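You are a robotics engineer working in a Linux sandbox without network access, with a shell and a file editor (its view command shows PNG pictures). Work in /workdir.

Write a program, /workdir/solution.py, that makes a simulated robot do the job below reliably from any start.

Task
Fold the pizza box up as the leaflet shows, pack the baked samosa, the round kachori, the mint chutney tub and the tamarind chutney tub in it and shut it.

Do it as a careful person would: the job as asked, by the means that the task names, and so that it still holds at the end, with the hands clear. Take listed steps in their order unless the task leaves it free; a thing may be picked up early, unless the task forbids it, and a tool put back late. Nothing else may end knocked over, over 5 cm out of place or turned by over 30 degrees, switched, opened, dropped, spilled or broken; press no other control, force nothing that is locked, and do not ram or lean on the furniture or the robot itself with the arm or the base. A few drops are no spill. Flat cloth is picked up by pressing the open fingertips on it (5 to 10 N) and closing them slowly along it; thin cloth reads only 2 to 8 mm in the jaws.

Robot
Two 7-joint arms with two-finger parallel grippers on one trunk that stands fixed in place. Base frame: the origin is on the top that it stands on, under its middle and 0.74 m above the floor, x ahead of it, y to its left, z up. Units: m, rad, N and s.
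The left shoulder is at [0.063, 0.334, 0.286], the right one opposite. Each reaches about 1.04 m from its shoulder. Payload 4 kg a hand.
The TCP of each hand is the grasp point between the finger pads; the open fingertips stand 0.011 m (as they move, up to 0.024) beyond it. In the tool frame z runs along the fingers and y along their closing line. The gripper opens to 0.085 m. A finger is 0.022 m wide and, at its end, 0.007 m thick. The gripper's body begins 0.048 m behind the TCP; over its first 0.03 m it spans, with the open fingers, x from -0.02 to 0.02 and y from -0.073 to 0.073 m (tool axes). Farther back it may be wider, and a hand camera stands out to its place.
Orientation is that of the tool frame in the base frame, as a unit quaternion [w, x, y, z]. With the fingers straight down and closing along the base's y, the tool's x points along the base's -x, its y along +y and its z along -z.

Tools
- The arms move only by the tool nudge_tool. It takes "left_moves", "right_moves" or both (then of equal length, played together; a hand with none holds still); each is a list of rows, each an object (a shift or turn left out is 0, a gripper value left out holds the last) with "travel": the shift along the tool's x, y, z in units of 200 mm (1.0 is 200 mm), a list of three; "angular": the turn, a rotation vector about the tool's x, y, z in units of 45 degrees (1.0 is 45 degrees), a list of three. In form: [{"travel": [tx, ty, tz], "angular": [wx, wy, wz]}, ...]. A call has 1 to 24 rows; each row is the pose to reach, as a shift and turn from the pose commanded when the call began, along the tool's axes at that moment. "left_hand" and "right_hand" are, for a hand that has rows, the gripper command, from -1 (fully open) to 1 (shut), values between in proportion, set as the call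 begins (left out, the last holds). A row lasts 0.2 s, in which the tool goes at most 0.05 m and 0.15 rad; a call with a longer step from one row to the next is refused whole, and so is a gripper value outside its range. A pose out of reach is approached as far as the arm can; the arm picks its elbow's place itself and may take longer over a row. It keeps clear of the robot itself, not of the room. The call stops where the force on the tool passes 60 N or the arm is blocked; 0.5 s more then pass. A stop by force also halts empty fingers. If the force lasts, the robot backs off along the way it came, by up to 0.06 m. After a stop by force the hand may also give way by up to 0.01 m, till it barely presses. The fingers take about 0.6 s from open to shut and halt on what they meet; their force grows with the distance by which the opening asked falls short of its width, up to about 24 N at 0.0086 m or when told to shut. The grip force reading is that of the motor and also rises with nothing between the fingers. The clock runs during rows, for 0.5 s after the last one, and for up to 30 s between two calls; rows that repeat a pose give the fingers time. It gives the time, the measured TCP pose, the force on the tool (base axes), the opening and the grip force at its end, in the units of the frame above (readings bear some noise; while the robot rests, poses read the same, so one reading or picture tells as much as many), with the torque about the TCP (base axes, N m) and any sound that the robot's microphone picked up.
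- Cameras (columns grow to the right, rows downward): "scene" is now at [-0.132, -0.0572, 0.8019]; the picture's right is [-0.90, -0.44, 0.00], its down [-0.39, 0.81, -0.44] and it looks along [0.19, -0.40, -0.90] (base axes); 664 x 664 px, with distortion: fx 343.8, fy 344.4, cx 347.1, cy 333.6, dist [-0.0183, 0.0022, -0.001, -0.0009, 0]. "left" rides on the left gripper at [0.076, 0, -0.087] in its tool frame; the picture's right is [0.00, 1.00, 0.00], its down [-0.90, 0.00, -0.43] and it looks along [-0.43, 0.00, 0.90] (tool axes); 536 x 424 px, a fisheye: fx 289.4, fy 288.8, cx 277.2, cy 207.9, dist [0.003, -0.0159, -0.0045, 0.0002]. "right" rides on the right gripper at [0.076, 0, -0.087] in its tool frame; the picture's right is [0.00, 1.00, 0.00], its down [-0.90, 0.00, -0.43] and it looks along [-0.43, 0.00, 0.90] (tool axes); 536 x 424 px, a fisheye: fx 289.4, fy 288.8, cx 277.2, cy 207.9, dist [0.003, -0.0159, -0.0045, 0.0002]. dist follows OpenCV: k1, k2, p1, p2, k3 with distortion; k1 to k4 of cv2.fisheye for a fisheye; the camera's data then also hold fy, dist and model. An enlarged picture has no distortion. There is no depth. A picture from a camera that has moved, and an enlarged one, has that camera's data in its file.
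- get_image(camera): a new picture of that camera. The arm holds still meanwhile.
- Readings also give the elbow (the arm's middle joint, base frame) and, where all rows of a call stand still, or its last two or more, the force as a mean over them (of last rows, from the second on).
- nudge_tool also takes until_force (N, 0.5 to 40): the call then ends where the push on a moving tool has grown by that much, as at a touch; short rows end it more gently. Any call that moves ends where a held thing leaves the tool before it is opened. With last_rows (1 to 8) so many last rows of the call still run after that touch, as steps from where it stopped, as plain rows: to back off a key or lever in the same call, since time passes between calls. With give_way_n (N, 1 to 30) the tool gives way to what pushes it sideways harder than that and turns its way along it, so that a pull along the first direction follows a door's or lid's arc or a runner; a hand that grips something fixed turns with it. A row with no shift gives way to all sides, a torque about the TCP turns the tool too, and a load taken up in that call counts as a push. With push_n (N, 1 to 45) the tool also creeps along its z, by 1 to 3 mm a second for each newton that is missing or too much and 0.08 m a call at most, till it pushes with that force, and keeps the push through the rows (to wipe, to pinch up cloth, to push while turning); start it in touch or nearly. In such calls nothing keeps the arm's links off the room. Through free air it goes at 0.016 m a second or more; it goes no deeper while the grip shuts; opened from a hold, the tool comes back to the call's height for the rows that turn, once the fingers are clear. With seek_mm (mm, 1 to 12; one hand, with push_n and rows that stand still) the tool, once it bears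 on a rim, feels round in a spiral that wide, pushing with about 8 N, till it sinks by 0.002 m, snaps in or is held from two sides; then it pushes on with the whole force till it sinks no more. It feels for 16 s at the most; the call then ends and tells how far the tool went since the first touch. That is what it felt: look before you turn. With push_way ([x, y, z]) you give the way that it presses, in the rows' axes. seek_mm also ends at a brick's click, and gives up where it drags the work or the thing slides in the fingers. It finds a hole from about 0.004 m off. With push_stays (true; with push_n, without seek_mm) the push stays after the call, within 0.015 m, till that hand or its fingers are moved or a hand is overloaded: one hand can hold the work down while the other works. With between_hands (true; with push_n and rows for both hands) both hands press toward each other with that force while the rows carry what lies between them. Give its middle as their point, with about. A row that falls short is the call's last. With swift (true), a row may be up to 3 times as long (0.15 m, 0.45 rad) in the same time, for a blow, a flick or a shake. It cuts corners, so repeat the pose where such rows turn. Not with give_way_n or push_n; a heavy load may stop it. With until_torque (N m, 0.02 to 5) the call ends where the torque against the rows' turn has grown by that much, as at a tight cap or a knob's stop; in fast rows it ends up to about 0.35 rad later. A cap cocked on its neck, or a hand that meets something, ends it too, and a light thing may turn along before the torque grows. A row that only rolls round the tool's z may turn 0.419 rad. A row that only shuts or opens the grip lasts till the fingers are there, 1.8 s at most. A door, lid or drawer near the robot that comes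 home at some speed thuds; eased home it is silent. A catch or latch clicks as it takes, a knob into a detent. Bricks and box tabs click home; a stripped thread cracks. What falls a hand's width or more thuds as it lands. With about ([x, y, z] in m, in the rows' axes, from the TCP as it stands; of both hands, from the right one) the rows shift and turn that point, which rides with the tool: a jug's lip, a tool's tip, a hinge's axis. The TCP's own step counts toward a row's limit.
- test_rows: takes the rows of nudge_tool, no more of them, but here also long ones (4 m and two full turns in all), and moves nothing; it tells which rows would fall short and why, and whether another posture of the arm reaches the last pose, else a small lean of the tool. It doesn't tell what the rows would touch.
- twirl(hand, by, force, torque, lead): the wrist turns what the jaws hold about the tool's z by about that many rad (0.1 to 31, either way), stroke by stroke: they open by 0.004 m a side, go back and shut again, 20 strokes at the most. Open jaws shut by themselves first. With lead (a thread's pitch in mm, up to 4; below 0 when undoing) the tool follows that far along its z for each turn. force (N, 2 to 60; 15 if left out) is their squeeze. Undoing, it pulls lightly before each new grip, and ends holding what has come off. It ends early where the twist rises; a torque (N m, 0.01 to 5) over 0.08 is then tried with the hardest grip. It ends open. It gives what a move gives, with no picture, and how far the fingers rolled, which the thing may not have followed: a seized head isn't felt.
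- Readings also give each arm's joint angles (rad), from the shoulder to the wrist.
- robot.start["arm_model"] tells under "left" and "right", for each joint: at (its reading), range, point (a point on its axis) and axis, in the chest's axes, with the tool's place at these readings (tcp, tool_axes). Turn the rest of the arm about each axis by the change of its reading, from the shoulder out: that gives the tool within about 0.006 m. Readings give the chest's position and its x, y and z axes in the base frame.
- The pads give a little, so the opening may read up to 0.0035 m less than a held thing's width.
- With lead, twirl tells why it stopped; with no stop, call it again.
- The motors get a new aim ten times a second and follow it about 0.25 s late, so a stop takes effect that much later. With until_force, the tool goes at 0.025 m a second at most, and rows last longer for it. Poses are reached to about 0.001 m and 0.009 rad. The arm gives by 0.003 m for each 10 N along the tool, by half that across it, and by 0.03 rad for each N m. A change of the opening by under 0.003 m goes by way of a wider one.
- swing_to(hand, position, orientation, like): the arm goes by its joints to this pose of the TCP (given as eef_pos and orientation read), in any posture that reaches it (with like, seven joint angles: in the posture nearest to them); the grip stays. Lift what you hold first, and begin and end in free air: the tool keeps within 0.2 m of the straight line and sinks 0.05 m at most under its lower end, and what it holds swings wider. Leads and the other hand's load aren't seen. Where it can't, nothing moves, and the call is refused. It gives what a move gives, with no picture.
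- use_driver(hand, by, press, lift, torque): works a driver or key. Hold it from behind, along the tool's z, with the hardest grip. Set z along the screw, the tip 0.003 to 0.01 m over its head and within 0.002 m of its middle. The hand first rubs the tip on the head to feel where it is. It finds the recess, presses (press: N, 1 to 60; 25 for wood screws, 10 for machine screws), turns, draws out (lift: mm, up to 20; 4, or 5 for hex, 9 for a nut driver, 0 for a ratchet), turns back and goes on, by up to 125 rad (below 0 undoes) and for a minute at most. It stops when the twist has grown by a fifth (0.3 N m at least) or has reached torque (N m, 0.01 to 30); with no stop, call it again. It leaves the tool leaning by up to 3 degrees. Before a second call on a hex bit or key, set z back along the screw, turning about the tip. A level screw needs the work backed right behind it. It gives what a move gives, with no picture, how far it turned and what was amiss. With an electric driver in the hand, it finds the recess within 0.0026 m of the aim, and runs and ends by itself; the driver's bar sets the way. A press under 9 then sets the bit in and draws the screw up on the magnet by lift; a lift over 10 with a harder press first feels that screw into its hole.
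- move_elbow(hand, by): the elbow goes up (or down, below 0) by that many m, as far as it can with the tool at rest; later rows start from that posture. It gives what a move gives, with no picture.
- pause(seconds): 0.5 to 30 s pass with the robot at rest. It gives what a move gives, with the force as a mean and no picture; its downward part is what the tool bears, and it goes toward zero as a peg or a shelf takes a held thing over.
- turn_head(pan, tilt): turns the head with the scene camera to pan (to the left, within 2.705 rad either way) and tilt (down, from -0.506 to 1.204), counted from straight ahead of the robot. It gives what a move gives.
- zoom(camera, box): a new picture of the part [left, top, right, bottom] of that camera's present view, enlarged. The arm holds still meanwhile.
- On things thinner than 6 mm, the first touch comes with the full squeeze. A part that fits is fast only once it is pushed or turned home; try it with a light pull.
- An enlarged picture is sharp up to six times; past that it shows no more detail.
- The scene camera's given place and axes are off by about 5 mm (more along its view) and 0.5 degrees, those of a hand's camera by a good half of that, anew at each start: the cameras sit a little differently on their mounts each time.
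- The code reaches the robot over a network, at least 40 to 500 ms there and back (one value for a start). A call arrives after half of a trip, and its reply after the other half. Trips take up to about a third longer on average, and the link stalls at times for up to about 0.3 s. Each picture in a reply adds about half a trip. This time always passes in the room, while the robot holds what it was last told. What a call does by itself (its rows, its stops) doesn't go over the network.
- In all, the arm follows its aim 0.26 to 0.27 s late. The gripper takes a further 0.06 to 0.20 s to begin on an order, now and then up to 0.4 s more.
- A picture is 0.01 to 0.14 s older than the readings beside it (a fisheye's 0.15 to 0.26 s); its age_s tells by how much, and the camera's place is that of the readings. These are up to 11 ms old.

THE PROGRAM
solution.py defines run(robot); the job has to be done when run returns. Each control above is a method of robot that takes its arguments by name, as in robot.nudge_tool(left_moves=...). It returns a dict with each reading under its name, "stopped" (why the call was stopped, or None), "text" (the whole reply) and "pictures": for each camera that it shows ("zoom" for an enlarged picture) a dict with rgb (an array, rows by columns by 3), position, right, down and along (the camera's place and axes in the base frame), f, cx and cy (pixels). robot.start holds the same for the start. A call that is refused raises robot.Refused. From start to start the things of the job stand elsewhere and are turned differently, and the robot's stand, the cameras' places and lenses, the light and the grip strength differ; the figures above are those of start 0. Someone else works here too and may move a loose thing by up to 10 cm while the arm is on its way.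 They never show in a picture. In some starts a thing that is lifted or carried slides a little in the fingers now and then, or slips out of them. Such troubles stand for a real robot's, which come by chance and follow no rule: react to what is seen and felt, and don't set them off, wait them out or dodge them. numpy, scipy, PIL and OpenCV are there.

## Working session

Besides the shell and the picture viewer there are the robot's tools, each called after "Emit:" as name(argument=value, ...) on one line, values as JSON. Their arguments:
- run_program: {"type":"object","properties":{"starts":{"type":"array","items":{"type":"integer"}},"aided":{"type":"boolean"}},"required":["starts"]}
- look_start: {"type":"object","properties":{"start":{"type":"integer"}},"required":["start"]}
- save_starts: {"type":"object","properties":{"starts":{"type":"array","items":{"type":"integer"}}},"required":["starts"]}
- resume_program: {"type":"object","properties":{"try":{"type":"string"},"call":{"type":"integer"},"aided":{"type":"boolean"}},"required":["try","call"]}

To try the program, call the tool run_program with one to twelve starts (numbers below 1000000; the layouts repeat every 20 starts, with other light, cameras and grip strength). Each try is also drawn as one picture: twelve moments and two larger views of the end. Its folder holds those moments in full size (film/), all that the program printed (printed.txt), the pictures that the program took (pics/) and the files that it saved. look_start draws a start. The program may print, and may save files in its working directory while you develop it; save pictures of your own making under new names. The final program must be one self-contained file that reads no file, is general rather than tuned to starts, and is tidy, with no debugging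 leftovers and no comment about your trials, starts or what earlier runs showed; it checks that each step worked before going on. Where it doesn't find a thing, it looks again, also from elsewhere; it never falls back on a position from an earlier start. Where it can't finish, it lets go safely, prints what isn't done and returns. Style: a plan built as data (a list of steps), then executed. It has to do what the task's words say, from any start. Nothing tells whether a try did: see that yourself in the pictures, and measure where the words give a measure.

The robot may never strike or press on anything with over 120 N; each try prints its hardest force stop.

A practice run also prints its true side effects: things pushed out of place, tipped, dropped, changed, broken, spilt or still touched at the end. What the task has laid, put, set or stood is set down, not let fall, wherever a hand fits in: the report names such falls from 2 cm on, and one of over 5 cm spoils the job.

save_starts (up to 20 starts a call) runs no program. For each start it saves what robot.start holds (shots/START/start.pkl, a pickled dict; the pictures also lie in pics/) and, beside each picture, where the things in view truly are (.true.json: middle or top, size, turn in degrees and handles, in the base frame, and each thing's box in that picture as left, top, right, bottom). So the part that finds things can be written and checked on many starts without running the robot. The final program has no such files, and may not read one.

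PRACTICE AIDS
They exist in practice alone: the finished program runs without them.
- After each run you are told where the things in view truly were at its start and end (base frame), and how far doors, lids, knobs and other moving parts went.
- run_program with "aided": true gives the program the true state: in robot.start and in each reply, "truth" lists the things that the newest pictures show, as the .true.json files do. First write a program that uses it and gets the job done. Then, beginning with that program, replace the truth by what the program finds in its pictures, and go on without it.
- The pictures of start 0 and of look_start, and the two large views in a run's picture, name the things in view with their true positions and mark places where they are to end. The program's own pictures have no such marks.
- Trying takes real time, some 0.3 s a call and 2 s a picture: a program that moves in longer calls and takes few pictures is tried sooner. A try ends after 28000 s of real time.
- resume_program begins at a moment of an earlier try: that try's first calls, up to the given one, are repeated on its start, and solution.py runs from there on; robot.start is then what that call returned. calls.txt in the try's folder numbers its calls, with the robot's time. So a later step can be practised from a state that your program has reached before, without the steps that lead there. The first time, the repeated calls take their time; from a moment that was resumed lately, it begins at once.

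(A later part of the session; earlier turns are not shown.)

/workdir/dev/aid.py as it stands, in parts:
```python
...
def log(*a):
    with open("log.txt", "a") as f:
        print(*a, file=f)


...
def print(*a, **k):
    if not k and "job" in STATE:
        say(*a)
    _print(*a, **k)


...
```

```bash
cd /workdir; cat dev/src/30_photo.py dev/src/40_scene.py
```

```text
# ---------------------------------------------------------------- pictures

def circle(count):
    angles = np.linspace(0, 360, count, endpoint=False)
    return np.c_[cos(angles), sin(angles)]


def nudged(values):
    """The pose that six small numbers stand for: a shift and a rotation vector."""
    return frame(turn_of(values[3:]), values[:3])


def paint(mask, polygons):
    for corners in polygons:
        cv2.fillPoly(mask, [np.round(np.clip(corners, -2000, 2000) * 8).astype(np.int32)], 1, shift=3)
    return mask


class Photo:
    """A picture with its geometry. Its colours are told by how they differ from the counter's grey."""

    def __init__(self, picture, camera, robot, fix):
        self.camera, self.fix, self.rgb = camera, fix, picture["rgb"]
        self.mount = frame(np.array([picture[axis] for axis in ("right", "down", "along")]).T, picture["position"])
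        self.focal, self.centre = np.array([picture["f"], picture["fy"]]), np.array([picture["cx"], picture["cy"]])
        self.bend, self.fisheye = picture["dist"], picture["model"] == "fisheye"
        self.open = ~self.cover(robot + (0, 0, 0, 0.005))

    def project(self, points, fix=None):
        seen, k = place(inv(self.mount @ nudged(self.fix if fix is None else fix)), points), self.bend
        if self.fisheye:
            angle = np.arctan2(norm(seen[..., :2], axis=-1), seen[..., 2])
            scale = angle * np.polyval(np.r_[k[::-1], 1], np.minimum(angle, 1.3) ** 2)
            return self.centre + self.focal * unit(seen[..., :2]) * scale[..., None]
        flat = seen[..., :2] / np.maximum(seen[..., 2:], 1e-3)
        square = np.minimum((flat ** 2).sum(-1, keepdims=True), 3)
        slant = np.array([k[3], k[2]])
        scale = np.polyval([k[4], k[1], k[0], 1], square) + 2 * np.clip(flat @ slant, -0.01, 0.01)[..., None]
        return self.centre + self.focal * (flat * scale + slant * square)

    def cover(self, balls):
        """The pixels that these balls cover."""
        rays = balls[:, :3] - self.mount[:3, 3]
        ratio = balls[:, 3] / norm(rays, axis=1)
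        ahead = (ratio < 0.8) & (unit(rays) @ self.mount[:3, 2] > 0.2)
        rays, spread = unit(rays[ahead]), np.tan(np.arcsin(ratio[ahead]))
        across = unit(np.cross(rays, self.mount[:3, 1]))
        rims = rays[:, None] + spread[:, None, None] * circle(14) @ np.stack([across, np.cross(rays, across)], 1)
        return paint(np.zeros(self.rgb.shape[:2], np.uint8), self.project(self.mount[:3, 3] + rims)) > 0

    def sample(self, layer, pixels):
        """The layer's values at these pixels; 0 outside the picture."""
        spots = np.clip(pixels, -9, 9999).astype(np.float32).reshape(-1, 2)
        rows = np.resize(spots, (len(spots) // 1024 + 1, 1024, 2))
        values = cv2.remap(np.asarray(layer, np.float32), rows, None, cv2.INTER_LINEAR)
        return values.reshape((-1,) + layer.shape[2:])[:len(spots)].reshape(pixels.shape[:-1] + layer.shape[2:])

    def at(self, points, *layers):
        pixels = self.project(points)
        return [self.sample(getattr(self, layer), pixels) for layer in layers]

    def develop(self, grey):
        """Work out the colour layers, given the counter's colour in this camera."""
        colours = (self.rgb + np.float32(4)) / np.float32(grey + 4)
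        self.chroma, self.glare = colours @ np.float32([1, 0, -1]), self.rgb[..., 0] > 252
        red, green, blue = np.log(cv2.GaussianBlur(colours, (0, 0), 0.8)).transpose(2, 0, 1)
        self.warmth, self.green, self.light = red - blue, green - (red + blue) / 2, (red + green + blue) / 3
        self.open &= self.light > -1.5
        neutral = self.open & (np.abs(self.green) < 0.07) & (self.warmth > -0.07)
        self.counter = neutral & (self.warmth < 0.045) & (np.abs(self.light + 0.15) < 0.5)
        self.dull = neutral & (self.warmth < 0.22) & (self.light < 0.25)
        self.plain = self.open & (self.warmth < 0.22) & ~(self.glare & (self.green > 0.06))
        self.card = self.open & ~self.plain & (self.warmth < 1.0) & (np.abs(self.green - 0.15 * self.warmth) < 0.08)
        self.pastry = self.open & (self.warmth > 0.66) & (np.abs(self.green - 0.2 * self.warmth) < 0.11)
        self.evidence = self.card.astype(np.int8) - self.plain
        return self


# ---------------------------------------------------------------- fitting the box to pictures

def rim_of(outline, spacing):
    """Points round an outline (x, y, 0), and the direction of the outline at each."""
    points, tangents = [], []
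    for start, end in zip(outline, np.roll(outline, -1, 0)):
        count = int(np.ceil(norm(end - start) / spacing))
        points += [np.r_[start + (end - start) * i / count, 0] for i in range(count)]
        tangents += [np.r_[unit(end - start), 0]] * count
    return np.array(points), np.array(tangents)


DOUBT = 60                       # pixels by which an unlikely outcome has to fit better to be believed
BORDERS = [rim_of(panel.outline, 0.03)[0] for panel in PANELS.values()]
RIMS = [rim_of(panel.outline, 0.006) for panel in PANELS.values()]
RIM_PANEL = np.concatenate([[i] * len(points) for i, (points, _) in enumerate(RIMS)])
RIM_POINT, RIM_TANGENT = map(np.concatenate, zip(*RIMS))


def on_panels(box, panels, points):
    poses = np.array(list(box.panels().values()))[panels]
    return np.einsum("nij,...nj->...ni", poses[:, :3, :3], points) + poses[:, :3, 3]


def silhouette(photo, box, faces=(0,)):
    corners = [place(pose, border + (0, 0, z)) for pose, border in zip(box.panels().values(), BORDERS) for z in faces]
    polygons = np.split(photo.project(np.concatenate(corners)), np.cumsum([len(c) for c in corners])[:-1])
    return paint(np.zeros(photo.rgb.shape[:2], np.uint8), polygons)


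def overlap(photos, box):
    """Pixels of card less pixels of background that the box would cover."""
    return sum(int((silhouette(photo, box) * photo.evidence).sum()) for photo in photos)


def find_edges(photo, box, reach):
    """Match the box's outline with edges within reach pixels of it.

    Returns the matched points (panel, place on it), their pixels and normals, and how many were sought.
    """
    sides = RIM_POINT + RIM_TANGENT * 0.002 + np.array([[(0, 0, -CARD / 2)], [(0, 0, CARD / 2)]])
    faces = photo.project(on_panels(box, RIM_PANEL, sides))
    along = unit(photo.project(on_panels(box, RIM_PANEL, sides[0] + RIM_TANGENT * 0.001)) - faces[0])
    normals = np.r_[along[:, ::-1] * (1, -1), along[:, ::-1] * (-1, 1)]
    index = np.tile(np.arange(len(along)), 2)
    face = np.argmax((faces[:, index] * normals).sum(-1), axis=0)
    pixels, covered = faces[face, index], silhouette(photo, box, (-CARD / 2, CARD / 2))
    outer = np.flatnonzero((photo.sample(covered, pixels + normals * np.array([[[2.0]], [[5.0]]])).max(0) < 0.3)
                           & (photo.sample(photo.open, pixels + normals * np.array([[[-3.0]], [[4.0]]])).min(0) > 0.9))
    steps = np.arange(-reach - 1, reach + 1.1, 0.5)
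    lines = pixels[outer, None] + normals[outer, None] * steps[:, None]
    out = normals[outer, None]
    drop = photo.sample(photo.chroma, lines - out) - photo.sample(photo.chroma, lines + out)
    valid = (photo.sample(photo.card, lines - 2 * out) > 0.5) & (photo.sample(photo.plain, lines + 3 * out) > 0.5)
    best = np.argmax(np.where(valid, drop, 0)[:, 2:-2], axis=1) + 2
    rows = np.arange(len(outer))
    near = np.maximum(drop[rows[:, None], best[:, None] + np.arange(-2, 3)], 1e-6) ** 2
    offset = steps[best] + near @ np.arange(-1, 1.1, 0.5) / near.sum(1)
    good = valid[rows, best] & (drop[rows, best] > 0.04)
    hits = outer[good]
    return (RIM_PANEL[index[hits]], sides[face[hits], index[hits]],
            pixels[hits] + normals[hits] * offset[good, None], normals[hits], len(outer))


def refine(photos, box, loose, calibrate=False):
    """Fit the box's place and the loose creases (name: doubt in degrees) to its outline in the photos.

    With calibrate, the cameras' mounts are fitted as well.
    """
    fixes = {photo.camera: photo.fix for photo in photos} if calibrate else {}
    doubts = np.r_[0.05, 0.05, 20, list(loose.values()), ([0.003] * 3 + [0.005] * 3) * len(fixes)]

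    def unpack(values):
        values = values * doubts
        angles = {name: box.angles[name] + change for name, change in zip(loose, values[3:])}
        mounts = dict(zip(fixes, values[3 + len(loose):].reshape(-1, 6)))
        return Box(box.pose @ shift(*values[:2]) @ rz(values[2]), {**box.angles, **angles}), mounts

    def misfit(values, matches):
        trial, mounts = unpack(values)
        misses = [((photo.project(on_panels(trial, panels, points), mounts.get(photo.camera)) - pixels) * normals).sum(1)
                  for photo, (panels, points, pixels, normals, _) in zip(photos, matches)]
        return np.concatenate(misses)

    values = np.zeros(len(doubts))
    for reach, slack in ((10, 3), (6, 1.5), (3, 0.7)):
        matches = [find_edges(photo, unpack(values)[0], reach) for photo in photos]
        for _ in range(3):
            misses = misfit(values, matches)
            slopes = np.array([misfit(values + step, matches) - misses for step in 1e-3 * np.eye(len(values))]) / 1e-3
            weighted = slopes / (1 + (misses / slack) ** 2)
            values = values - np.linalg.solve(weighted @ slopes.T + np.eye(len(values)), weighted @ misses + values)
        for camera, mount in unpack(values)[1].items():
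            fixes[camera][:] = mount
    return unpack(values)[0]


def agreement(photos, box, reach=3):
    """The share of the box's outline that the photos show where it should be."""
    matches = [find_edges(photo, box, reach) for photo in photos]
    return sum(len(match[0]) for match in matches) / max(sum(match[-1] for match in matches), 1)


def slide_to_fit(photos, box, stride, creases=()):
    """Shift, turn and fold the box, in ever smaller strides, to where it covers the most card."""
    best = overlap(photos, box)
    while stride > 0.003:
        trials = []
        for s in (stride, -stride):
            swivel = shift(y=0.08) @ rz(300 * s) @ shift(y=-0.08)
            trials += [Box(box.pose @ move, box.angles) for move in (shift(x=s), shift(y=s), swivel)]
            trials += [box.folded({name: max(0, box.angles[name] + 500 * s)}) for name in creases]
        scores = [overlap(photos, trial) for trial in trials]
        if max(scores) > best:
            best, box = max(scores), trials[np.argmax(scores)]
        else:
            stride /= 2
    return box


def fit_box(photos, box, outcomes=({},)):
    """The box as the photos show it, starting from each of the outcomes (the first is the likeliest)."""
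    def swinging(state):
        return ["back wall", "lid"] if 3 < state.angles["back wall"] + state.angles["lid"] < 170 else []

    states = [box.folded(outcome) for outcome in outcomes]
    likeliest = max(states, key=lambda state: overlap(photos, state))
    stride = 0.012 if agreement(photos, likeliest, 6) > 0.6 else 0.048
    placed = slide_to_fit(photos, likeliest, stride, swinging(likeliest))
    fits = []
    for outcome in outcomes:
        state = placed.folded(outcome)
        state = slide_to_fit(photos, state, 0.012, swinging(state))
        loose = {name: 6 if name in outcome or name in LID_STRIP else 3
                 for name, angle in state.angles.items() if angle not in (0, 90)}
        fits.append(refine(photos, state, loose))
    return max(fits, key=lambda fit: overlap(photos, fit) + DOUBT * (fit is fits[0]))


def has_moved(photo, box, hidden):
    """Whether the photo shows background where the box should be, apart from what the hidden balls cover."""
    inside = ndimage.binary_erosion(silhouette(photo, box), iterations=14, border_value=1) & photo.open & ~photo.cover(hidden)
    return (inside & photo.plain).sum() > 300 + 0.01 * inside.sum()


# ---------------------------------------------------------------- the snacks

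Snack = namedtuple("Snack", "radius height")
SNACKS = {"baked samosa": Snack(0.034, 0.026), "round kachori": Snack(0.028, 0.027),
          "mint chutney tub": Snack(0.024, 0.032), "tamarind chutney tub": Snack(0.024, 0.032)}
Sighting = namedtuple("Sighting", "name quality pose")
FINE = 0.0015


def level_grid(middle, half, step, z):
    offsets = np.arange(-half, half + step / 2, step)
    return np.stack(np.meshgrid(middle[0] + offsets, middle[1] + offsets, [z], indexing="ij"), -1)[:, :, 0]


def ring_mean(layer, inner, outer):
    radius = norm(level_grid((0, 0), FINE * np.ceil(outer / FINE), FINE, 0), axis=-1)
    ring = (radius >= inner) & (radius <= outer)
    return cv2.filter2D(layer, -1, np.float32(ring / ring.sum()))


def spot_tubs(photo, middle, half):
    """A tub shows a white rim round a green or a dark red top."""
    grid = level_grid(middle, half, FINE, SNACKS["mint chutney tub"].height)
    light, warmth, green, seen = photo.at(grid, "light", "warmth", "green", "open")
    white = np.clip(light, -0.3, 1) - np.abs(warmth) - np.abs(green)
    score = ring_mean(white, 0.020, 0.023) - np.maximum(ring_mean(white, 0.027, 0.031), ring_mean(white, 0.006, 0.016))
    score *= ring_mean(seen, 0, 0.024) > 0.8
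    for i, j in np.argwhere((score == ndimage.maximum_filter(score, 21)) & (score > 0.26)):
        top = norm(grid - grid[i, j], axis=-1) < 0.016
        greenness, redness = np.median(green[top]), np.median(warmth[top])
        for name, fits in (("mint chutney tub", greenness > max(0.22, redness)),
                           ("tamarind chutney tub", -0.27 < greenness < 0 and redness > 0.13)):
            if fits:
                yield Sighting(name, min(score[i, j] / 0.5, 1), shift(*grid[i, j, :2]))


def spot_pastries(photo, middle, half):
    """A pastry is an orange patch of the right size, round or three-cornered; a corner lies along its x."""
    grid = level_grid(middle, half, FINE, 0.012)
    pastry, light, warmth, green, glare, seen = photo.at(grid, "pastry", "light", "warmth", "green", "glare", "open")
    labels, _ = ndimage.label(ndimage.binary_fill_holes(ndimage.binary_opening(pastry > 0.5, iterations=3)))
    cut = ndimage.binary_dilation(seen < 0.5, iterations=2, border_value=1)
    for label in np.flatnonzero(np.abs(np.bincount(labels.ravel()) * FINE ** 2 - 0.0021) < 0.0009):
        patch = labels == label
        centre = grid[patch].mean(0)
        spokes = (grid[patch] - centre) @ (1, 1j, 0)
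        oval, corners = [(spokes ** n).sum() / (np.abs(spokes) ** n).sum() for n in (2, 3)]
        crust = patch & (glare <= np.percentile(glare[patch], 20))
        hue = np.median(green[crust] / warmth[crust].clip(0.1))
        pitted = light[patch][np.abs(spokes) < 0.008].min(initial=9) < np.median(light[patch]) - 0.45
        if cut[patch].any() or pitted or abs(oval) > 0.3 or np.abs(spokes).max() > 0.043 or np.median(warmth[crust]) < 0.72:
            continue
        name, hues = ("baked samosa", (0.05, 0.22)) if abs(corners) > 0.17 else ("round kachori", (0.12, 0.29))
        if hues[0] < hue < hues[1]:
            yield Sighting(name, 1 - abs(oval), shift(*centre[:2]) @ rz(np.degrees(np.angle(corners)) / 3))


def spot_snacks(photos, middle=None, half=0.33):
    """The pose of each snack that the photos agree on, taken from the photo that shows it best."""
    sightings = []
    for photo in photos:
        eye = photo.mount[:3, 3]
        window = eye + photo.mount[:3, 2] * eye[2] * 0.7 if middle is None else middle
        for sighting in itertools.chain(spot_tubs(photo, window, half), spot_pastries(photo, window, half)):
            trust = unit(eye - sighting.pose[:3, 3])[2] ** 2 * (1 if photo.camera in HANDS else 0.3)
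            sightings.append(sighting._replace(quality=sighting.quality * trust))

    def support(one):
        return one.quality + sum(other.quality for other in sightings
                                 if other.name == one.name and norm(other.pose[:2, 3] - one.pose[:2, 3]) < 0.025)

    return {sighting.name: sighting.pose for sighting in sorted(sightings, key=support)}


# ---------------------------------------------------------------- the room

CELL, TALLEST = 0.01, 0.28        # the map's grain, and the height above which nothing stands on the counter
GROUND = level_grid((0.2, -0.05), 1.15, CELL, 0)[45:-45]


def grey_of(photos, points):
    """The counter's colour: the coolest one that is common at these points."""
    colours = np.concatenate([rgb[seen > 0.99] for rgb, seen in (photo.at(points, "rgb", "open") for photo in photos)])
    warmth = np.log((colours[:, 0] + 4) / (colours[:, 2] + 4))
    return np.median(colours[np.abs(warmth - np.percentile(warmth, 22)) < 0.03], axis=0)


class Scene:
    """What is known of the counter and of the things on it."""

    def __init__(self):
        self.box, self.snacks = Box(shift(z=-1)), {}
        self.bare = np.zeros(GROUND.shape[:2], bool)
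        self.heights = np.zeros(GROUND.shape[:2])
        self.field = np.ones(GROUND.shape[:2] + (2,))
        self.to_wall, self.wall, self.edge = np.zeros(3), 1.0, -1.0

    def find_counter(self, photos):
        """The counter is a grey strip with the wall along one side and the floor beyond the other."""
        views = np.array([photo.at(GROUND, "counter", "plain", "light", "open") for photo in photos])
        self.bare = ndimage.binary_opening(views[:, 0].max(0) > 0.9, iterations=2)
        near = norm(GROUND, axis=-1) < 0.97
        border = near & ndimage.binary_dilation(ndimage.binary_opening((views[:, 1].max(0) > 0.9) & ~self.bare, iterations=2), iterations=2)
        slopes = np.stack(np.gradient(ndimage.gaussian_filter(np.float32(self.bare), 1)), -1)[border]
        strips = []
        for across in np.c_[circle(720)[:360], np.zeros(360)]:
            rise = np.bincount(np.int32((GROUND[border] @ across + 1) / CELL), (slopes @ across[:2]) ** 3, 200)
            rise = ndimage.gaussian_filter1d(rise, 1)
            gains = np.tril(np.triu(rise[:, None] - rise, 60), 80)
            low, high = np.unravel_index(np.argmax(gains), gains.shape)
            strips.append((gains.max(), across, (low + 0.5) * CELL - 1, (high + 0.5) * CELL - 1))
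        _, across, low, high = max(strips, key=lambda strip: strip[0])
        light = np.where(views[:, 3] > 0.99, views[:, 2], np.nan)
        beyond = [np.nanmedian(light[:, near & (np.abs(GROUND @ across - at) < 0.1)]) for at in (low - 0.15, high + 0.15)]
        self.to_wall, self.wall, self.edge = (across, high, low) if beyond[1] > beyond[0] else (-across, -low, -high)
        self.bare &= (GROUND @ self.to_wall > self.edge) & (GROUND @ self.to_wall < self.wall)

    def find_blank(self, photos):
        """The flat box is the largest patch of card. Tells whether it was found."""
        card = np.max([photo.at(GROUND, "card")[0] for photo in photos], axis=0) > 0.5
        labels, _ = ndimage.label(ndimage.binary_opening(card & ~self.bare, iterations=6))
        if not labels.any():
            return False
        points = GROUND[labels == np.argmax(np.bincount(labels.ravel())[1:]) + 1]
        axis = np.linalg.svd(points - points.mean(0), full_matrices=False)[2][0]
        middle = shift(*points.mean(0)) @ rz(np.degrees(np.arctan2(axis[1], axis[0])))
        trials = [slide_to_fit(photos, Box(middle @ rz(turn) @ shift(y=-0.08)), 0.03) for turn in (90, -90)]
        box = refine(photos, max(trials, key=lambda trial: overlap(photos, trial)), {}, calibrate=True)
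        if agreement(photos, box) > 0.7:
            self.box = box
        return self.box is box

    def is_packed(self, name):
        return self.box.angles["inner wall"] > 75 and np.abs((inv(self.box.pose) @ self.snacks[name])[:2, 3]).max() < 0.075

    def snack_balls(self):
        return np.array([np.r_[pose[:2, 3], 0.016, 0.042] for pose in self.snacks.values()])

    def move_box(self, box):
        """Note the box's new place. What is packed goes with it."""
        self.snacks.update({name: box.pose @ inv(self.box.pose) @ pose for name, pose in self.snacks.items() if self.is_packed(name)})
        self.box = box

    def move_snacks(self, sightings, lost=None):
        """Take over the sightings that are near the known places and not of another snack. Returns those."""
        def near(pose, name, distance):
            return norm(pose[:2, 3] - self.snacks[name][:2, 3]) < distance

        believed = {name: pose for name, pose in sightings.items() if (name == lost or near(pose, name, 0.13))
                    and not any(near(pose, other, 0.03) for other in SNACKS if other not in sightings)}
        self.snacks.update(believed)
        return believed

    def carve(self, photos):
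        """Map what else stands on the counter: space is empty where a camera sees through it."""
        levels = np.arange(0, TALLEST + CELL, CELL)
        seen, empty = np.zeros((2, len(levels)) + self.bare.shape, bool)
        for photo in photos:
            blank = ndimage.binary_dilation(silhouette(photo, self.box), iterations=4)
            counter = photo.counter | (blank & (photo.card | photo.dull)) | (photo.cover(self.snack_balls()) & photo.open)
            layers = np.float32(np.dstack([ndimage.binary_opening(clear, iterations=2) for clear in (counter, counter | photo.dull)] + [photo.open]))
            eye = photo.mount[:3, 3]
            for level, z in enumerate(levels):
                to_counter, to_floor, in_view = photo.sample(layers, photo.project(GROUND + (0, 0, z))).transpose(2, 0, 1)
                off_the_edge = self.inland(eye + (GROUND - eye) * eye[2] / (eye[2] - z)) < 2 * CELL
                empty[level] |= (to_counter > 0.5) | (off_the_edge & (to_floor > 0.5))
                seen[level] |= in_view > 0.99
        heights = CELL * np.cumprod(seen & ~empty, axis=0).sum(0) * (self.inland(GROUND) > 2 * CELL)
        self.fill(ndimage.grey_closing(ndimage.grey_opening(heights, 2), 3))

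    def fill(self, heights):
        self.heights = heights = heights * (norm(GROUND, axis=-1) > 0.085)
        self.field = ndimage.distance_transform_edt(np.arange(0, 0.45, CELL) >= heights[..., None], CELL) - CELL

    def inland(self, points):
        """How far points lie inside the counter's edge."""
        return points @ self.to_wall - self.edge

    def clutter(self, points):
        """How far points are from the wall and from the mapped things."""
        cells = np.moveaxis((points - GROUND[0, 0]) / CELL, -1, 0)
        return np.minimum(ndimage.map_coordinates(self.field, cells, order=1, mode="nearest"),
                          self.wall - points @ self.to_wall)

    def distance(self, points, skip=()):
        """How far points are from everything but the box, the counter and the snacks to skip."""
        nearest = self.clutter(points)
        for name, pose in self.snacks.items():
            if name not in skip:
                aside = norm(points[..., :2] - pose[:2, 3], axis=-1) - SNACKS[name].radius
                over = points[..., 2] - SNACKS[name].height - pose[2, 3]
                nearest = np.minimum(nearest, np.hypot(aside.clip(0), over.clip(0)) + np.maximum(aside, over).clip(None, 0))
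        return nearest
```

```bash
cd /workdir; cat dev/seg.py; cat dev/sub.py; cat dev/py.sh; cat dev/dat.py; python3 dev/seg.py 124 "fold front wall" 1 | cut -c1-200
```

```text
#!/usr/bin/env python3
"""seg.py run pattern [nth] : the log from the nth line that matches up to the next look"""
import sys,re
run,pat=sys.argv[1:3]; nth=int(sys.argv[3]) if len(sys.argv)>3 else 1
import glob
lines=open(glob.glob(f'/workdir/runs/{run}*/log.txt')[0] if '_' in run else sorted(glob.glob(f'/workdir/runs/*start{run}/log.txt'))[-1]).read().splitlines()
idx=[i for i,l in enumerate(lines) if l.startswith('##') and re.search(pat,l)]
i=idx[nth-1]
for l in lines[i:]:
    if 'picture' in l: continue
    l=re.sub(r' rt[\d.]+','',l); l=re.sub(r'\s+',' ',l).replace('[ ','[').replace(' ]',']').replace('nudge_ ','').replace('np.float64','')
    if '-q' not in sys.argv: l=re.sub(r' w [\d.]+ [-\d.]+ q \[.*?\]','',l)
    print(l[:200])
    if 'TRUE' in l: break
def sub(f,a,b,n=1):
    p='/workdir/dev/src/'+f;s=open(p).read();assert s.count(a)>=1,(f,a);open(p,'w').write(s.replace(a,b) if n==0 else s.replace(a,b,n))
#!/bin/bash
cd /workdir/dev; OMP_NUM_THREADS=1 PYTHONPATH=/workdir/dev:$PYTHONPATH python3 "$@"
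# helpers for data.pkl of a run
from lay import *
def load_run(path):
    d=pickle.load(open(f'/workdir/runs/{path}/data.pkl','rb'))
    d['by']={p['n']:p for p in d['pics']}
    return d
def photo_n(d,n,fix=None):
    p=d['by'][n];pic=dict(p['picture'],rgb=cv2.imdecode(p['picture']['rgb'],1))
    return Photo(pic,p['camera'],p['robot'],p['fix'] if fix is None else fix).develop(d['greys'][p['camera']])
def rgb_n(d,n): return cv2.imdecode(d['by'][n]['picture']['rgb'],1)
def sheet(ims,cols,name='a',scale=1):
    h=max(i.shape[0] for i in ims);w=max(i.shape[1] for i in ims);rows=-(-len(ims)//cols)
    S=np.zeros((rows*h,cols*w,3),np.uint8)
    for k,i in enumerate(ims): S[k//cols*h:k//cols*h+i.shape[0],k%cols*w:k%cols*w+i.shape[1]]=i
    cv2.imwrite(f'/workdir/my/{name}.png',cv2.resize(S,None,fx=scale,fy=scale,interpolation=cv2.INTER_AREA)[...,::-1])
## [442s] fold front wall worker left (0, 24, 0, 1) 0.019 holder ((0.04, 0.05), 120, 15) 0.021 cpu 0.5
446.9 l n13 tip [-94.2 -478.7 314.4] F [0.7 -0.4 -0.2] O [-1.1 0.4 -0.3] 
451.3 r n18 tip [32.8 160.7 161.] F [-0.4 0.3 -1.] O [0.2 0.6 0.3] 
455.7 r n18 tip [45.4 40.5 81.] F [0.5 0.1 -0.4] O [0.7 0.3 0.1] 
458.1 move_e r n0 0.05969683837144545 tip [45.6 40.8 80.8] F [0. 0.2 1.1] O [-0.4 0.1 -1.] 
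460.8 r n7 tip [44.8 40.9 4.8] F [0.5 -1.8 31.6] O [0.1 0.9 0.] 
464.4 l n14 tip [-38.5 -343.1 201.8] F [0. 0.4 -0.8] O [2.9 -0.7 32.6] 
468.1 l n14 tip [6.4 -226.2 104.1] F [-0.6 0.3 -0.4] O [1.7 -0.9 32.4] 
469.4 move_e l n0 0.01642782151296073 tip [6.2 -226.3 104.4] F [-0. -0.2 -0.9] O [1.6 -0.8 32.7] 
470.4 r n1 tip [44.7 40.9 4.7] F [0.9 8. 32.5] O [-0.2 -0.8 -1.] 
472.6 l n7 tip [6.6 -224.3 1.6] F [-0.1 0.1 1.] O [0.5 8. 31.9] 
474.4 l n5 tip [5.7 -214.4 1.5] F [-0.4 -11.7 8.3] O [1.4 7.8 32.5] 
478.0 l n14 tip [6.2 -220.6 1.8] F [0.9 -1.4 4.8] O [1.1 7.3 32.4] 
480.6 l n9 tip [5.3 -155.1 94.1] F [-0.3 -4.4 5.6] O [1. 6.6 32.2] 
484.2 l n14 tip [6. -41. 41.4] F [-0.5 -0.4 3.2] O [1. 6.7 31.7] 
486.1 l n5 tip [6.6 -61.5 13.8] F [-0.4 5.6 6.3] O [0.1 7. 31.] 
487.3 r n2 tip [45.1 40.6 4.8] F [0.4 -16.3 41.1] O [-0.2 5.6 6.3] 
488.3 r n1 tip [45. 40.6 4.8] F [0.2 -12.3 35.1] O [0.2 4.4 7.4] 
489.6 l n2 tip [6.7 -64. 13.9] F [-1.1 14.9 3.1] O [0.4 -12. 34.7] 
491.0 l n3 tip [9.3 -70.7 19.] F [0. 18.3 -3.4] O [1.5 -13.1 35.6] 
492.2 l n2 tip [10.6 -76.4 22.3] F [0.6 20.9 -4.6] O [1.1 -14.6 36.] 
493.4 l n2 tip [12. -82.1 23.9] F [2.4 22.8 -8.] O [1.9 -17. 34.3] 
495.2 l n5 tip [6.7 -71.4 78.8] F [-0.2 0.9 -0.6] O [0.5 -11. 35.1] 
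496.2 r n1 tip [45. 41. 4.9] F [-1.2 2.3 23.6] O [0.1 -0.1 -0.3] 
498.2 l n6 tip [7. -93.6 55.7] F [-0.3 -0.8 4.7] O [-1. 2. 23.4] 
 heard: click, click
499.4 l n2 tip [6.7 -93.4 54.7] F [1.4 1.7 18.] O [-0.5 3. 23.3] 
500.7 pause r n0 tip [45. 40.8 4.9] F [-0.5 2.1 24.] O [1.1 -0.3 17.5] 
502.1 l n3 tip [7.5 -92.3 124.8] F [-0.1 0. -0.1] O [-0.2 1.6 24.2] 
505.6 l n12 tip [-80.5 -21.3 252.4] F [-1. -0.4 -0.6] O [-0.4 2.4 24.2] 
508.0 r n8 tip [45.1 40.2 81.3] F [0.3 0.6 -0.8] O [0.1 -0.8 -1.2] 
513.2 r n21 tip [21.3 109.6 170.3] F [0.5 -0.1 -0.8] O [-0.2 0.4 1.2] 
518.2 r n21 tip [0.6 172.8 252.6] F [-0.1 0.2 -0.3] O [-0.6 0.5 0.] 
## [518s] look agree 0.97 cpu 0.4 pics 47 (0.356,-0.181,-174) fw=90 wt=90 iw=90 rs=90 rfe=90 rbe=80 ls=90 lfe=90 lbe=82
 TRUE off [-1.3 0.2] -0.7 tilt 0 fw=90 wt=86 iw=94 rs=90 rfe=84 rbe=83 ls=90 lfe=90 lbe=80 bs:8mm
```

```bash
cd /workdir; python3 dev/seg.py 120 "fold front wall" 1 | cut -c1-200; cat dev/e21.py; ls runs | tail -12
```

```text
## [705s] fold front wall worker right (0, -12, 0, 1) 0.031 holder ((0, 0.05), 150, 37) 0.011 cpu 0.6
709.5 l n11 tip [-0.9 72.2 148.6] F [-0. -0.3 -0.8] O [0.2 -0. 0.2] 
712.2 l n10 tip [8.3 43.7 82.7] F [-0.1 -0.7 0.] O [-0.1 -0.1 -0.1] 
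714.2 move_e l n0 0.03682078156315809 tip [8.5 43.7 82.6] F [-0.3 -0.1 0.5] O [0.7 0.6 0.] 
716.5 l n7 tip [9.1 41. 9.] F [-3.6 3.2 13.2] O [0.8 0.4 0.3] 
720.2 r n15 tip [-5. -226.2 104.2] F [0.1 0.6 0.3] O [-2.1 3. 13.7] 
721.4 move_e r n0 0.017532197131458142 tip [-4.9 -226.2 104.4] F [0.5 -0. -0.1] O [-2. 2.3 13.5] 
722.5 l n2 tip [9.1 40.8 9.] F [-1.7 6.4 24.9] O [0.3 -0.1 0.5] 
723.3 l n1 tip [9.1 40.7 9.] F [-0.9 6.4 28.2] O [-0.5 0.5 0.1] 
725.4 r n7 tip [-6. -224.7 1.1] F [0.4 0.8 -0.3] O [0.1 6.8 28.9] 
727.1 r n5 tip [-5.5 -215.7 1.2] F [-0.7 -12.9 -0.2] O [0.2 6.4 28.5] 
730.6 r n14 tip [-6.9 -221.1 0.7] F [-1.3 0.9 2.2] O [-1.5 6.5 29.4] 
733.1 r n9 tip [-6.2 -156.2 94.7] F [-0.1 -3.1 3.] O [-2. 6.3 28.6] 
736.6 r n14 tip [-6.3 -41.6 41.4] F [0.9 -0.9 3.2] O [-0. 6.5 28.8] 
738.3 r n5 tip [-6.6 -62.2 11.6] F [-0.5 6.7 6.3] O [-0.8 5.2 28.8] 
739.3 l n2 tip [9.1 40.2 9.1] F [0. -5. 23.6] O [0.3 5.6 5.9] 
740.4 r n2 tip [-6.7 -65. 11.5] F [1. 16.8 9.5] O [-0.2 -4.5 22.2] 
741.7 r n3 tip [-7.6 -71.8 15.7] F [-0.2 16.7 -1.7] O [0.6 -9.8 20.5] 
742.8 r n2 tip [-8.3 -80.1 21.2] F [1.1 18.6 2.5] O [0.2 -9.3 20.9] 
744.6 r n6 tip [-7.6 -74. 78.5] F [0. -0.5 0.3] O [1. -8.3 21.9] 
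745.5 l n1 tip [7.6 37.9 9.] F [0. -0.7 24.6] O [-0.2 0.2 0.4] 
747.4 r n6 tip [-7.9 -96.5 53.6] F [0.2 -0.2 0.3] O [0.2 -1.6 24.1] 
748.8 r n3 tip [-8. -96. 126.8] F [-0.6 0.3 -0.4] O [-0.7 -2. 24.5] 
753.6 r n19 tip [-113.8 -56.2 225.2] F [-0.2 -0.2 -1.] O [-0. -1.4 24.1] 
755.9 l n8 tip [7.8 43.5 84.1] F [0.4 0.8 -0.2] O [0.4 0.2 0.6] 
758.4 l n8 tip [-78.8 137.3 251.7] F [0.1 0. 0.1] O [0.5 -0.3 1.1] 
## [758s] look agree 0.99 cpu 0.6 pics 80 (0.328,-0.499,-16) fw=49 wt=49 iw=37 rs=89 rfe=84 rbe=76 ls=90 lfe=88 lbe=76
 TRUE off [-0.9 0.9] 0.3 tilt 0 fw=46 wt=54 iw=35 rs=90 rfe=87 rbe=80 ls=90 lfe=87 lbe=81 bs:7mm mct:6mm

def run(robot):
    job = Job(robot); rig = job.rig
    def show(tag): _print(tag, round(rig.reading["time_s"],1), "L", rig.pose("left")[:3,3].round(4), rig.force("left"), "R", rig.force("right"), (rig.reading["stopped"] or "")[:70], [l[:120] for l in rig.reading["text"].splitlines() if not l.startswith(("left_", "right_", "time_s", "chest", "head", "stops so")) and "joints allow" not in l])
    rig.go("right", [raised(rig.aim["right"], 0.05)], 0.0)
    rig.go("right", [shift(0.25, -0.85, 0.34) @ DOWN])
    rig.go("left", [raised(rig.aim["left"], 0.02)], 0.0)
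    ways = Ways(lambda turn, tilt: [shift(0.25, -0.5, CARD + z) @ presser(turn, tilt) for z in (0.2, 0)], [TURNS, {37: 0}])
    spot = job.reach(job.planner.rank("left", ways), 0.0).poses[1]
    rig.go("left", [raised(spot, 0.02), raised(spot, 0.01)], stride=0.03)
    rig.go("left", [raised(spot, -0.003)], stride=0.005); show("landed")
    way = (rig.aim["left"][:3, :3].T @ (0, 0, -1)).tolist()
    still = [dict(travel=[0, 0, 0], angular=[0, 0, 0])]
    rig.call("nudge_tool", left_moves=still * 10, push_n=40, push_way=way, push_stays=True); show("push")
    rig.call("pause", seconds=1); show("pause")
    rig.go("right", [raised(rig.aim["right"], -0.03)]); show("right moved")
    rig.call("nudge_tool", left_moves=still * 24, push_n=40, push_way=way, push_stays=True); show("push again")
    rig.call("pause", seconds=3); show("pause")
    rig.move("right", [shift(0.30, -0.8, 0.02) @ DOWN, shift(0.30, -0.8, 0.04) @ DOWN], stride=0.04); show("right low")
    rig.touch("right", shift(0.30, -0.8, 0.015) @ DOWN, 5); show("right touched")
    rig.go("right", [raised(rig.aim["right"], 0.2)]); show("right up")
    rig.call("nudge_tool", left_moves=rows_from(np.eye(4), [shift(*-0.002 * np.array(way))])); show("left 2mm up")
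    rig.call("nudge_tool", left_moves=rows_from(np.eye(4), [shift(*-0.02 * np.array(way))])); show("left 20mm up")
    rig.call("nudge_tool", left_moves=rows_from(np.eye(4), [shift(*-0.04 * np.array(way))])); show("left 40mm up")
    rig.aim["left"] = rig.pose("left")
    rig.go("left", [raised(spot, 0.01), raised(spot, -0.02)], stride=0.005); show("20 deep")
    for d in (0.025, 0.029, 0.032, 0.035, 0.038, 0.041, 0.044, 0.047, 0.05):
        if rig.move("left", [raised(spot, -d)]): show("stop %f" % d); break
        show(d)
    rig.move("left", [raised(spot, 0.1)])
041_start101
042_start101
043_start120
043_start121
043_start122
043_start123
043_start124
043_start126
043_start128
043_start130
043_start131
043_start134
```

```bash
cd /workdir; for d in runs/043_* runs/040_* runs/039_*; do [ -f $d/log.txt ] && python3 - $d <<'E'
import sys,re
d=sys.argv[1]; out={}
for l in open(d+'/log.txt'):
    m=re.search(r' nudge_ ([lr]) .* w ([\d.]+) ([-\d.]+) q',l)
    if m and float(m[3])>5:
        w=float(m[2]); k=(m[1],'shut' if w<0.0008 else 'wall' if w<0.012 else 'snack')
        out.setdefault(k,[]).append(float(m[3]))
print(d, {k[0]+k[1]:round(sorted(v)[len(v)//2]) for k,v in sorted(out.items())})
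E
done; cat dev/e20.py | head -50; grep -n "fold front wall" runs/043_*/story.txt | cut -c1-170 | awk -F: '!s[$1]++'
```

```text
runs/043_start120 {'lshut': 15, 'lsnack': 21, 'lwall': 16, 'rshut': 17, 'rsnack': 21, 'rwall': 16}
runs/043_start121 {'lshut': 34, 'lsnack': 43, 'lwall': 38, 'rshut': 35, 'rsnack': 43, 'rwall': 39}
runs/043_start122 {'lshut': 17, 'lsnack': 20, 'lwall': 16, 'rshut': 16, 'rsnack': 20, 'rwall': 16}
runs/043_start123 {'lshut': 21, 'lsnack': 25, 'lwall': 21, 'rshut': 21, 'rsnack': 26, 'rwall': 21}
runs/043_start124 {'lshut': 30, 'lsnack': 38, 'lwall': 33, 'rshut': 28, 'rsnack': 38}
runs/043_start126 {'lshut': 17, 'lsnack': 20, 'rshut': 17, 'rsnack': 20, 'rwall': 16}
runs/043_start128 {'lshut': 20, 'lsnack': 24, 'rshut': 20, 'rsnack': 25, 'rwall': 20}
runs/043_start130 {'lshut': 27, 'lsnack': 35, 'lwall': 31, 'rshut': 29, 'rsnack': 36, 'rwall': 31}
runs/043_start131 {'lshut': 21, 'lsnack': 25, 'lwall': 21, 'rshut': 21, 'rsnack': 25, 'rwall': 21}
runs/043_start134 {'lshut': 33, 'lsnack': 40, 'lwall': 36, 'rshut': 33, 'rsnack': 41, 'rwall': 35}
runs/040_start100 {'lshut': 21, 'lsnack': 26, 'rshut': 19, 'rsnack': 25}
runs/040_start101 {'lshut': 31, 'rshut': 31, 'rwall': 34}
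runs/040_start102 {'lshut': 33, 'lsnack': 41, 'rshut': 34}
runs/040_start103 {'lshut': 35, 'rshut': 35}
runs/040_start105 {'lshut': 34, 'lsnack': 42, 'rshut': 33, 'rsnack': 40}
runs/040_start106 {'lshut': 30, 'rshut': 29, 'rsnack': 36}
runs/040_start107 {'lshut': 22, 'rshut': 21, 'rsnack': 26}
runs/040_start108 {'lshut': 18, 'rshut': 18, 'rwall': 17}
runs/040_start111 {'lshut': 18, 'lsnack': 23, 'lwall': 18, 'rshut': 18, 'rsnack': 23}
runs/040_start114 {'lshut': 20, 'lsnack': 24, 'rshut': 20, 'rsnack': 25}
runs/040_start118 {'lshut': 30, 'rshut': 30, 'rsnack': 37}
runs/040_start119 {'lshut': 16, 'rshut': 15, 'rsnack': 19, 'rwall': 15}
runs/039_start3 {}

STATE["stop"] = lambda job, step: step.stage > 1
runs/043_start120/story.txt:73:[705s] fold front wall worker right (0, -12, 0, 1) 0.031 holder ((0, 0.05), 150, 37) 0.011 cpu 0.6
runs/043_start121/story.txt:33:[429s] fold front wall worker right (0, -12, 0, 1) 0.030 holder ((0, 0.05), 150, 27) 0.026 cpu 0.4
runs/043_start122/story.txt:35:[419s] fold front wall worker left (0, 0, 0, 1) 0.027 holder ((0, 0.05), 90, 37) 0.008 cpu 0.4
runs/043_start123/story.txt:56:[766s] fold front wall worker right (0, -12, 0, 1) 0.030 holder ((0, 0.05), 30, 27) 0.039 cpu 0.5
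runs/043_start124/story.txt:33:[442s] fold front wall worker left (0, 24, 0, 1) 0.019 holder ((0.04, 0.05), 120, 15) 0.021 cpu 0.5
runs/043_start126/story.txt:43:[488s] fold front wall worker right (0, 0, 0, 1) 0.037 holder ((0, 0.05), 30, 27) 0.026 cpu 0.4
runs/043_start130/story.txt:35:[408s] fold front wall worker left (0, 0, 0, 1) 0.036 holder ((0, 0.05), 150, 27) 0.025 cpu 0.4
runs/043_start131/story.txt:44:[536s] fold front wall worker right (0, 0, 0, 1) 0.033 holder ((0, 0.05), 150, 27) 0.036 cpu 0.7
runs/043_start134/story.txt:52:[555s] fold front wall worker right (0, -12, 0, 1) 0.030 holder ((-0.04, 0.05), 90, 27) 0.012 cpu 0.4
```

```bash
cd /workdir; head -5 runs/043_start122/calls.txt | cut -c1-200; grep -n " 42[0-9]\.[0-9]" runs/043_start122/calls.txt | cut -c1-150 | head -20; cat runs/043_start122/story.txt | cut -c1-200 | sed -n 1,60p
```

```text
1 1.5 s nudge_tool
2 2.9 s nudge_tool
3 3.9 s move_elbow
4 5.7 s turn_head
5 6.0 s get_image
201:201 424.5 s nudge_tool
202:202 428.8 s nudge_tool
[56s] survey (0.246,-0.356,167) 
        TRUE off [2.2 2.8] -0.2 tilt 0  mct:7mm
[56s] snacks {'bs': '(0.274,0.036,-24)', 'mct': '(0.151,0.126,0)', 'rk': '(0.351,0.157,-47)', 'tct': '(0.183,-0.106,0)'} edge -0.425 [-1. -0. -0.]
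[56s] schedule cpu 11: 1 legs (0.303,-0.333,167) ls,rs,lfe,rfe,lbe,rbe | 1 legs (0.372,-0.337,-173) fw,lbe,rbe,bw | 1 legs (0.320,-0.284,-174) lw,rw,f,bs,rk,mct,tct,l
[56s] transfer tamarind chutney tub (0.183,-0.106,0) to (0.130,-0.060,0)
[93s]   set down (0.131,-0.061,0) true [0.129, -0.058, 0.016] 0
[93s] slide to (0.303,-0.333,167)
[110s]   look agree 1.00 cpu 0.1 pics 19 (0.288,-0.342,167) 
        TRUE off [3.1 0.7] 0.1 tilt 0  mct:7mm
[123s]   look agree 1.00 cpu 0.1 pics 22 (0.304,-0.334,167) 
        TRUE off [ 1.8 -0.7] 0.1 tilt 0  mct:7mm
[146s] calibrate 4 pics (0.301,-0.333,167) 
        TRUE off [-0.7 -0.1] -0.2 tilt 0  mct:7mm
[146s] fold left side worker right (0, 24, 0, 1) 0.033 holder ((np.float64(0.04), -0.03), 270, 37) 0.029 cpu 5.3
[207s]   look agree 0.99 cpu 0.4 pics 29 (0.300,-0.334,166) ls=94 lfe=-44 lbe=-43
        TRUE off [-1.  -0.3] -0.5 tilt 0 ls=96 lfe=-45 lbe=-45 mct:7mm
[207s] fold right side worker left (-0.06, 12, 0, 1) 0.026 holder ((np.float64(-0.04), 0.03), 90, 15) 0.004 cpu 0.5
[260s]   look agree 1.00 cpu 0.4 pics 32 (0.302,-0.334,166) rs=95 rfe=-41 rbe=-40 ls=96 lfe=-46 lbe=-44
        TRUE off [-0.4  0.1] -0.6 tilt 0 rs=96 rfe=-41 rbe=-44 ls=96 lfe=-45 lbe=-45 mct:7mm
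[260s] fold left front ear worker left ((30, 0), -1) 0.039 holder ((0, 0.03), 120, 15) 0.033 cpu 0.5
[301s]   look agree 1.00 cpu 0.4 pics 35 (0.302,-0.334,166) rs=96 rfe=-43 rbe=-44 ls=88 lfe=84 lbe=-44
        TRUE off [-0.2 -0.1] -0.7 tilt 0 rs=96 rfe=-41 rbe=-44 ls=88 lfe=79 lbe=-45 mct:7mm
[301s] fold right front ear worker left ((20, 0), -1) 0.036 holder ((-0.04, 0.03), 90, 15) 0.018 cpu 2.6
[339s]   look agree 1.00 cpu 0.4 pics 38 (0.302,-0.334,166) rs=84 rfe=82 rbe=-43 ls=88 lfe=84 lbe=-44
        TRUE off [-0.5  0.4] -0.7 tilt 0 rs=84 rfe=81 rbe=-44 ls=88 lfe=79 lbe=-45 mct:7mm
[339s] fold left back ear worker right ((30, 0), -1) 0.041 holder ((0, -0.03), 240, 15) 0.045 cpu 0.5
[370s]   look agree 1.00 cpu 0.3 pics 41 (0.302,-0.335,166) rs=85 rfe=81 rbe=-42 ls=88 lfe=84 lbe=77
        TRUE off [-0.7  0.7] -0.8 tilt 0 rs=84 rfe=81 rbe=-44 ls=88 lfe=79 lbe=81 mct:7mm
[370s] fold right back ear worker right ((30, 10), 1) 0.023 holder ((0, -0.03), 270, 27) 0.044 cpu 0.4
[403s]   look agree 1.00 cpu 0.3 pics 44 (0.303,-0.336,166) rs=85 rfe=83 rbe=80 ls=88 lfe=83 lbe=77
        TRUE off [-0.7  1. ] -0.8 tilt 0 rs=85 rfe=81 rbe=83 ls=88 lfe=79 lbe=81 mct:7mm
[403s] slide to (0.372,-0.337,-173)
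[419s]   look agree 1.00 cpu 0.1 pics 47 (0.370,-0.336,-173) rs=90 rfe=84 rbe=79 ls=88 lfe=81 lbe=75
        TRUE off [-0.6  0.8] -0.4 tilt 0 rs=90 rfe=81 rbe=83 ls=88 lfe=79 lbe=80 mct:7mm
[419s] fold front wall worker left (0, 0, 0, 1) 0.027 holder ((0, 0.05), 90, 37) 0.008 cpu 0.4
[484s]   look agree 1.00 cpu 0.5 pics 50 (0.369,-0.328,-173) fw=45 wt=49 iw=46 rs=90 rfe=85 rbe=79 ls=92 lfe=81 lbe=75
        TRUE off [0.2 0.2] -0.1 tilt 0 fw=42 wt=55 iw=44 rs=91 rfe=88 rbe=83 ls=91 lfe=88 lbe=80 mct:7mm
[484s] Setback: the front wall did not stay folded
[488s]   look agree 0.99 cpu 0.1 pics 52 (0.370,-0.328,-173) fw=45 wt=51 iw=44 rs=89 rfe=85 rbe=79 ls=92 lfe=81 lbe=75
        TRUE off [1.1 0.3] -0.0 tilt 0 fw=42 wt=55 iw=44 rs=91 rfe=88 rbe=83 ls=91 lfe=88 lbe=80 mct:7mm
[488s] schedule cpu 5: 1 legs (0.282,-0.088,-160) fw,lbe,rbe,bw,lw,rw,f,bs,rk,mct,tct,l
[488s] transfer baked samosa (0.274,0.036,-24) to (0.100,-0.150,0)
[519s]   set down (0.094,-0.146,-47) true [0.097, -0.139, 0.013] 0
[519s] transfer mint chutney tub (0.147,0.118,0) to (0.070,0.150,0)
[631s] Setback: the mint chutney tub is not where it was seen
[638s]   look agree 0.93 cpu 0.1 pics 72 (0.369,-0.328,-173) fw=45 wt=53 iw=44 rs=90 rfe=85 rbe=81 ls=91 lfe=81 lbe=75
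        TRUE off [-0.4 -0.1] -0.2 tilt 0 fw=42 wt=55 iw=44 rs=91 rfe=88 rbe=83 ls=91 lfe=88 lbe=80 bs:8mm
[638s] schedule cpu 6: 1 legs (0.371,-0.162,-177) fw,lbe,rbe,bw,lw,rw,f,bs,rk,mct,tct,l
[638s] slide to (0.371,-0.162,-177)
[663s]   look agree 1.00 cpu 0.1 pics 75 (0.373,-0.162,-177) fw=41 wt=60 iw=41 rs=88 rfe=85 rbe=81 ls=94 lfe=79 lbe=75
        TRUE off [ 1.5 -0.6] -0.1 tilt 0 fw=42 wt=55 iw=44 rs=91 rfe=88 rbe=83 ls=91 lfe=88 lbe=80 bs:6mm
[663s] fold front wall worker left (0, 12, 0, 1) 0.025 holder ((0, 0.05), 150, 27) 0.027 cpu 0.5
[712s]   look agree 1.00 cpu 0.5 pics 78 (0.371,-0.162,-176) fw=44 wt=47 iw=37 rs=92 rfe=85 rbe=80 ls=92 lfe=79 lbe=75
        TRUE off [-0.3  1.1] -0.5 tilt 0 fw=41 wt=45 iw=41 rs=92 rfe=88 rbe=83 ls=92 lfe=88 lbe=80 bs:7mm
[712s] Setback: the front wall did not stay folded
[719s]   look agree 1.00 cpu 0.1 pics 80 (0.371,-0.162,-177) fw=43 wt=51 iw=33 rs=92 rfe=86 rbe=79 ls=92 lfe=80 lbe=75
        TRUE off [-0.  1.] -0.5 tilt 0 fw=41 wt=45 iw=41 rs=92 rfe=88 rbe=83 ls=92 lfe=88 lbe=80 bs:7mm
[719s] schedule cpu 5: 1 legs (0.365,-0.107,-174) fw,lbe,rbe,bw,lw,rw,f,bs,rk,mct,tct,l
[719s] transfer round kachori (0.349,0.154,45) to (0.340,0.210,0)
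[756s]   set down (0.338,0.209,-52) true [0.339, 0.208, 0.014] 0
```

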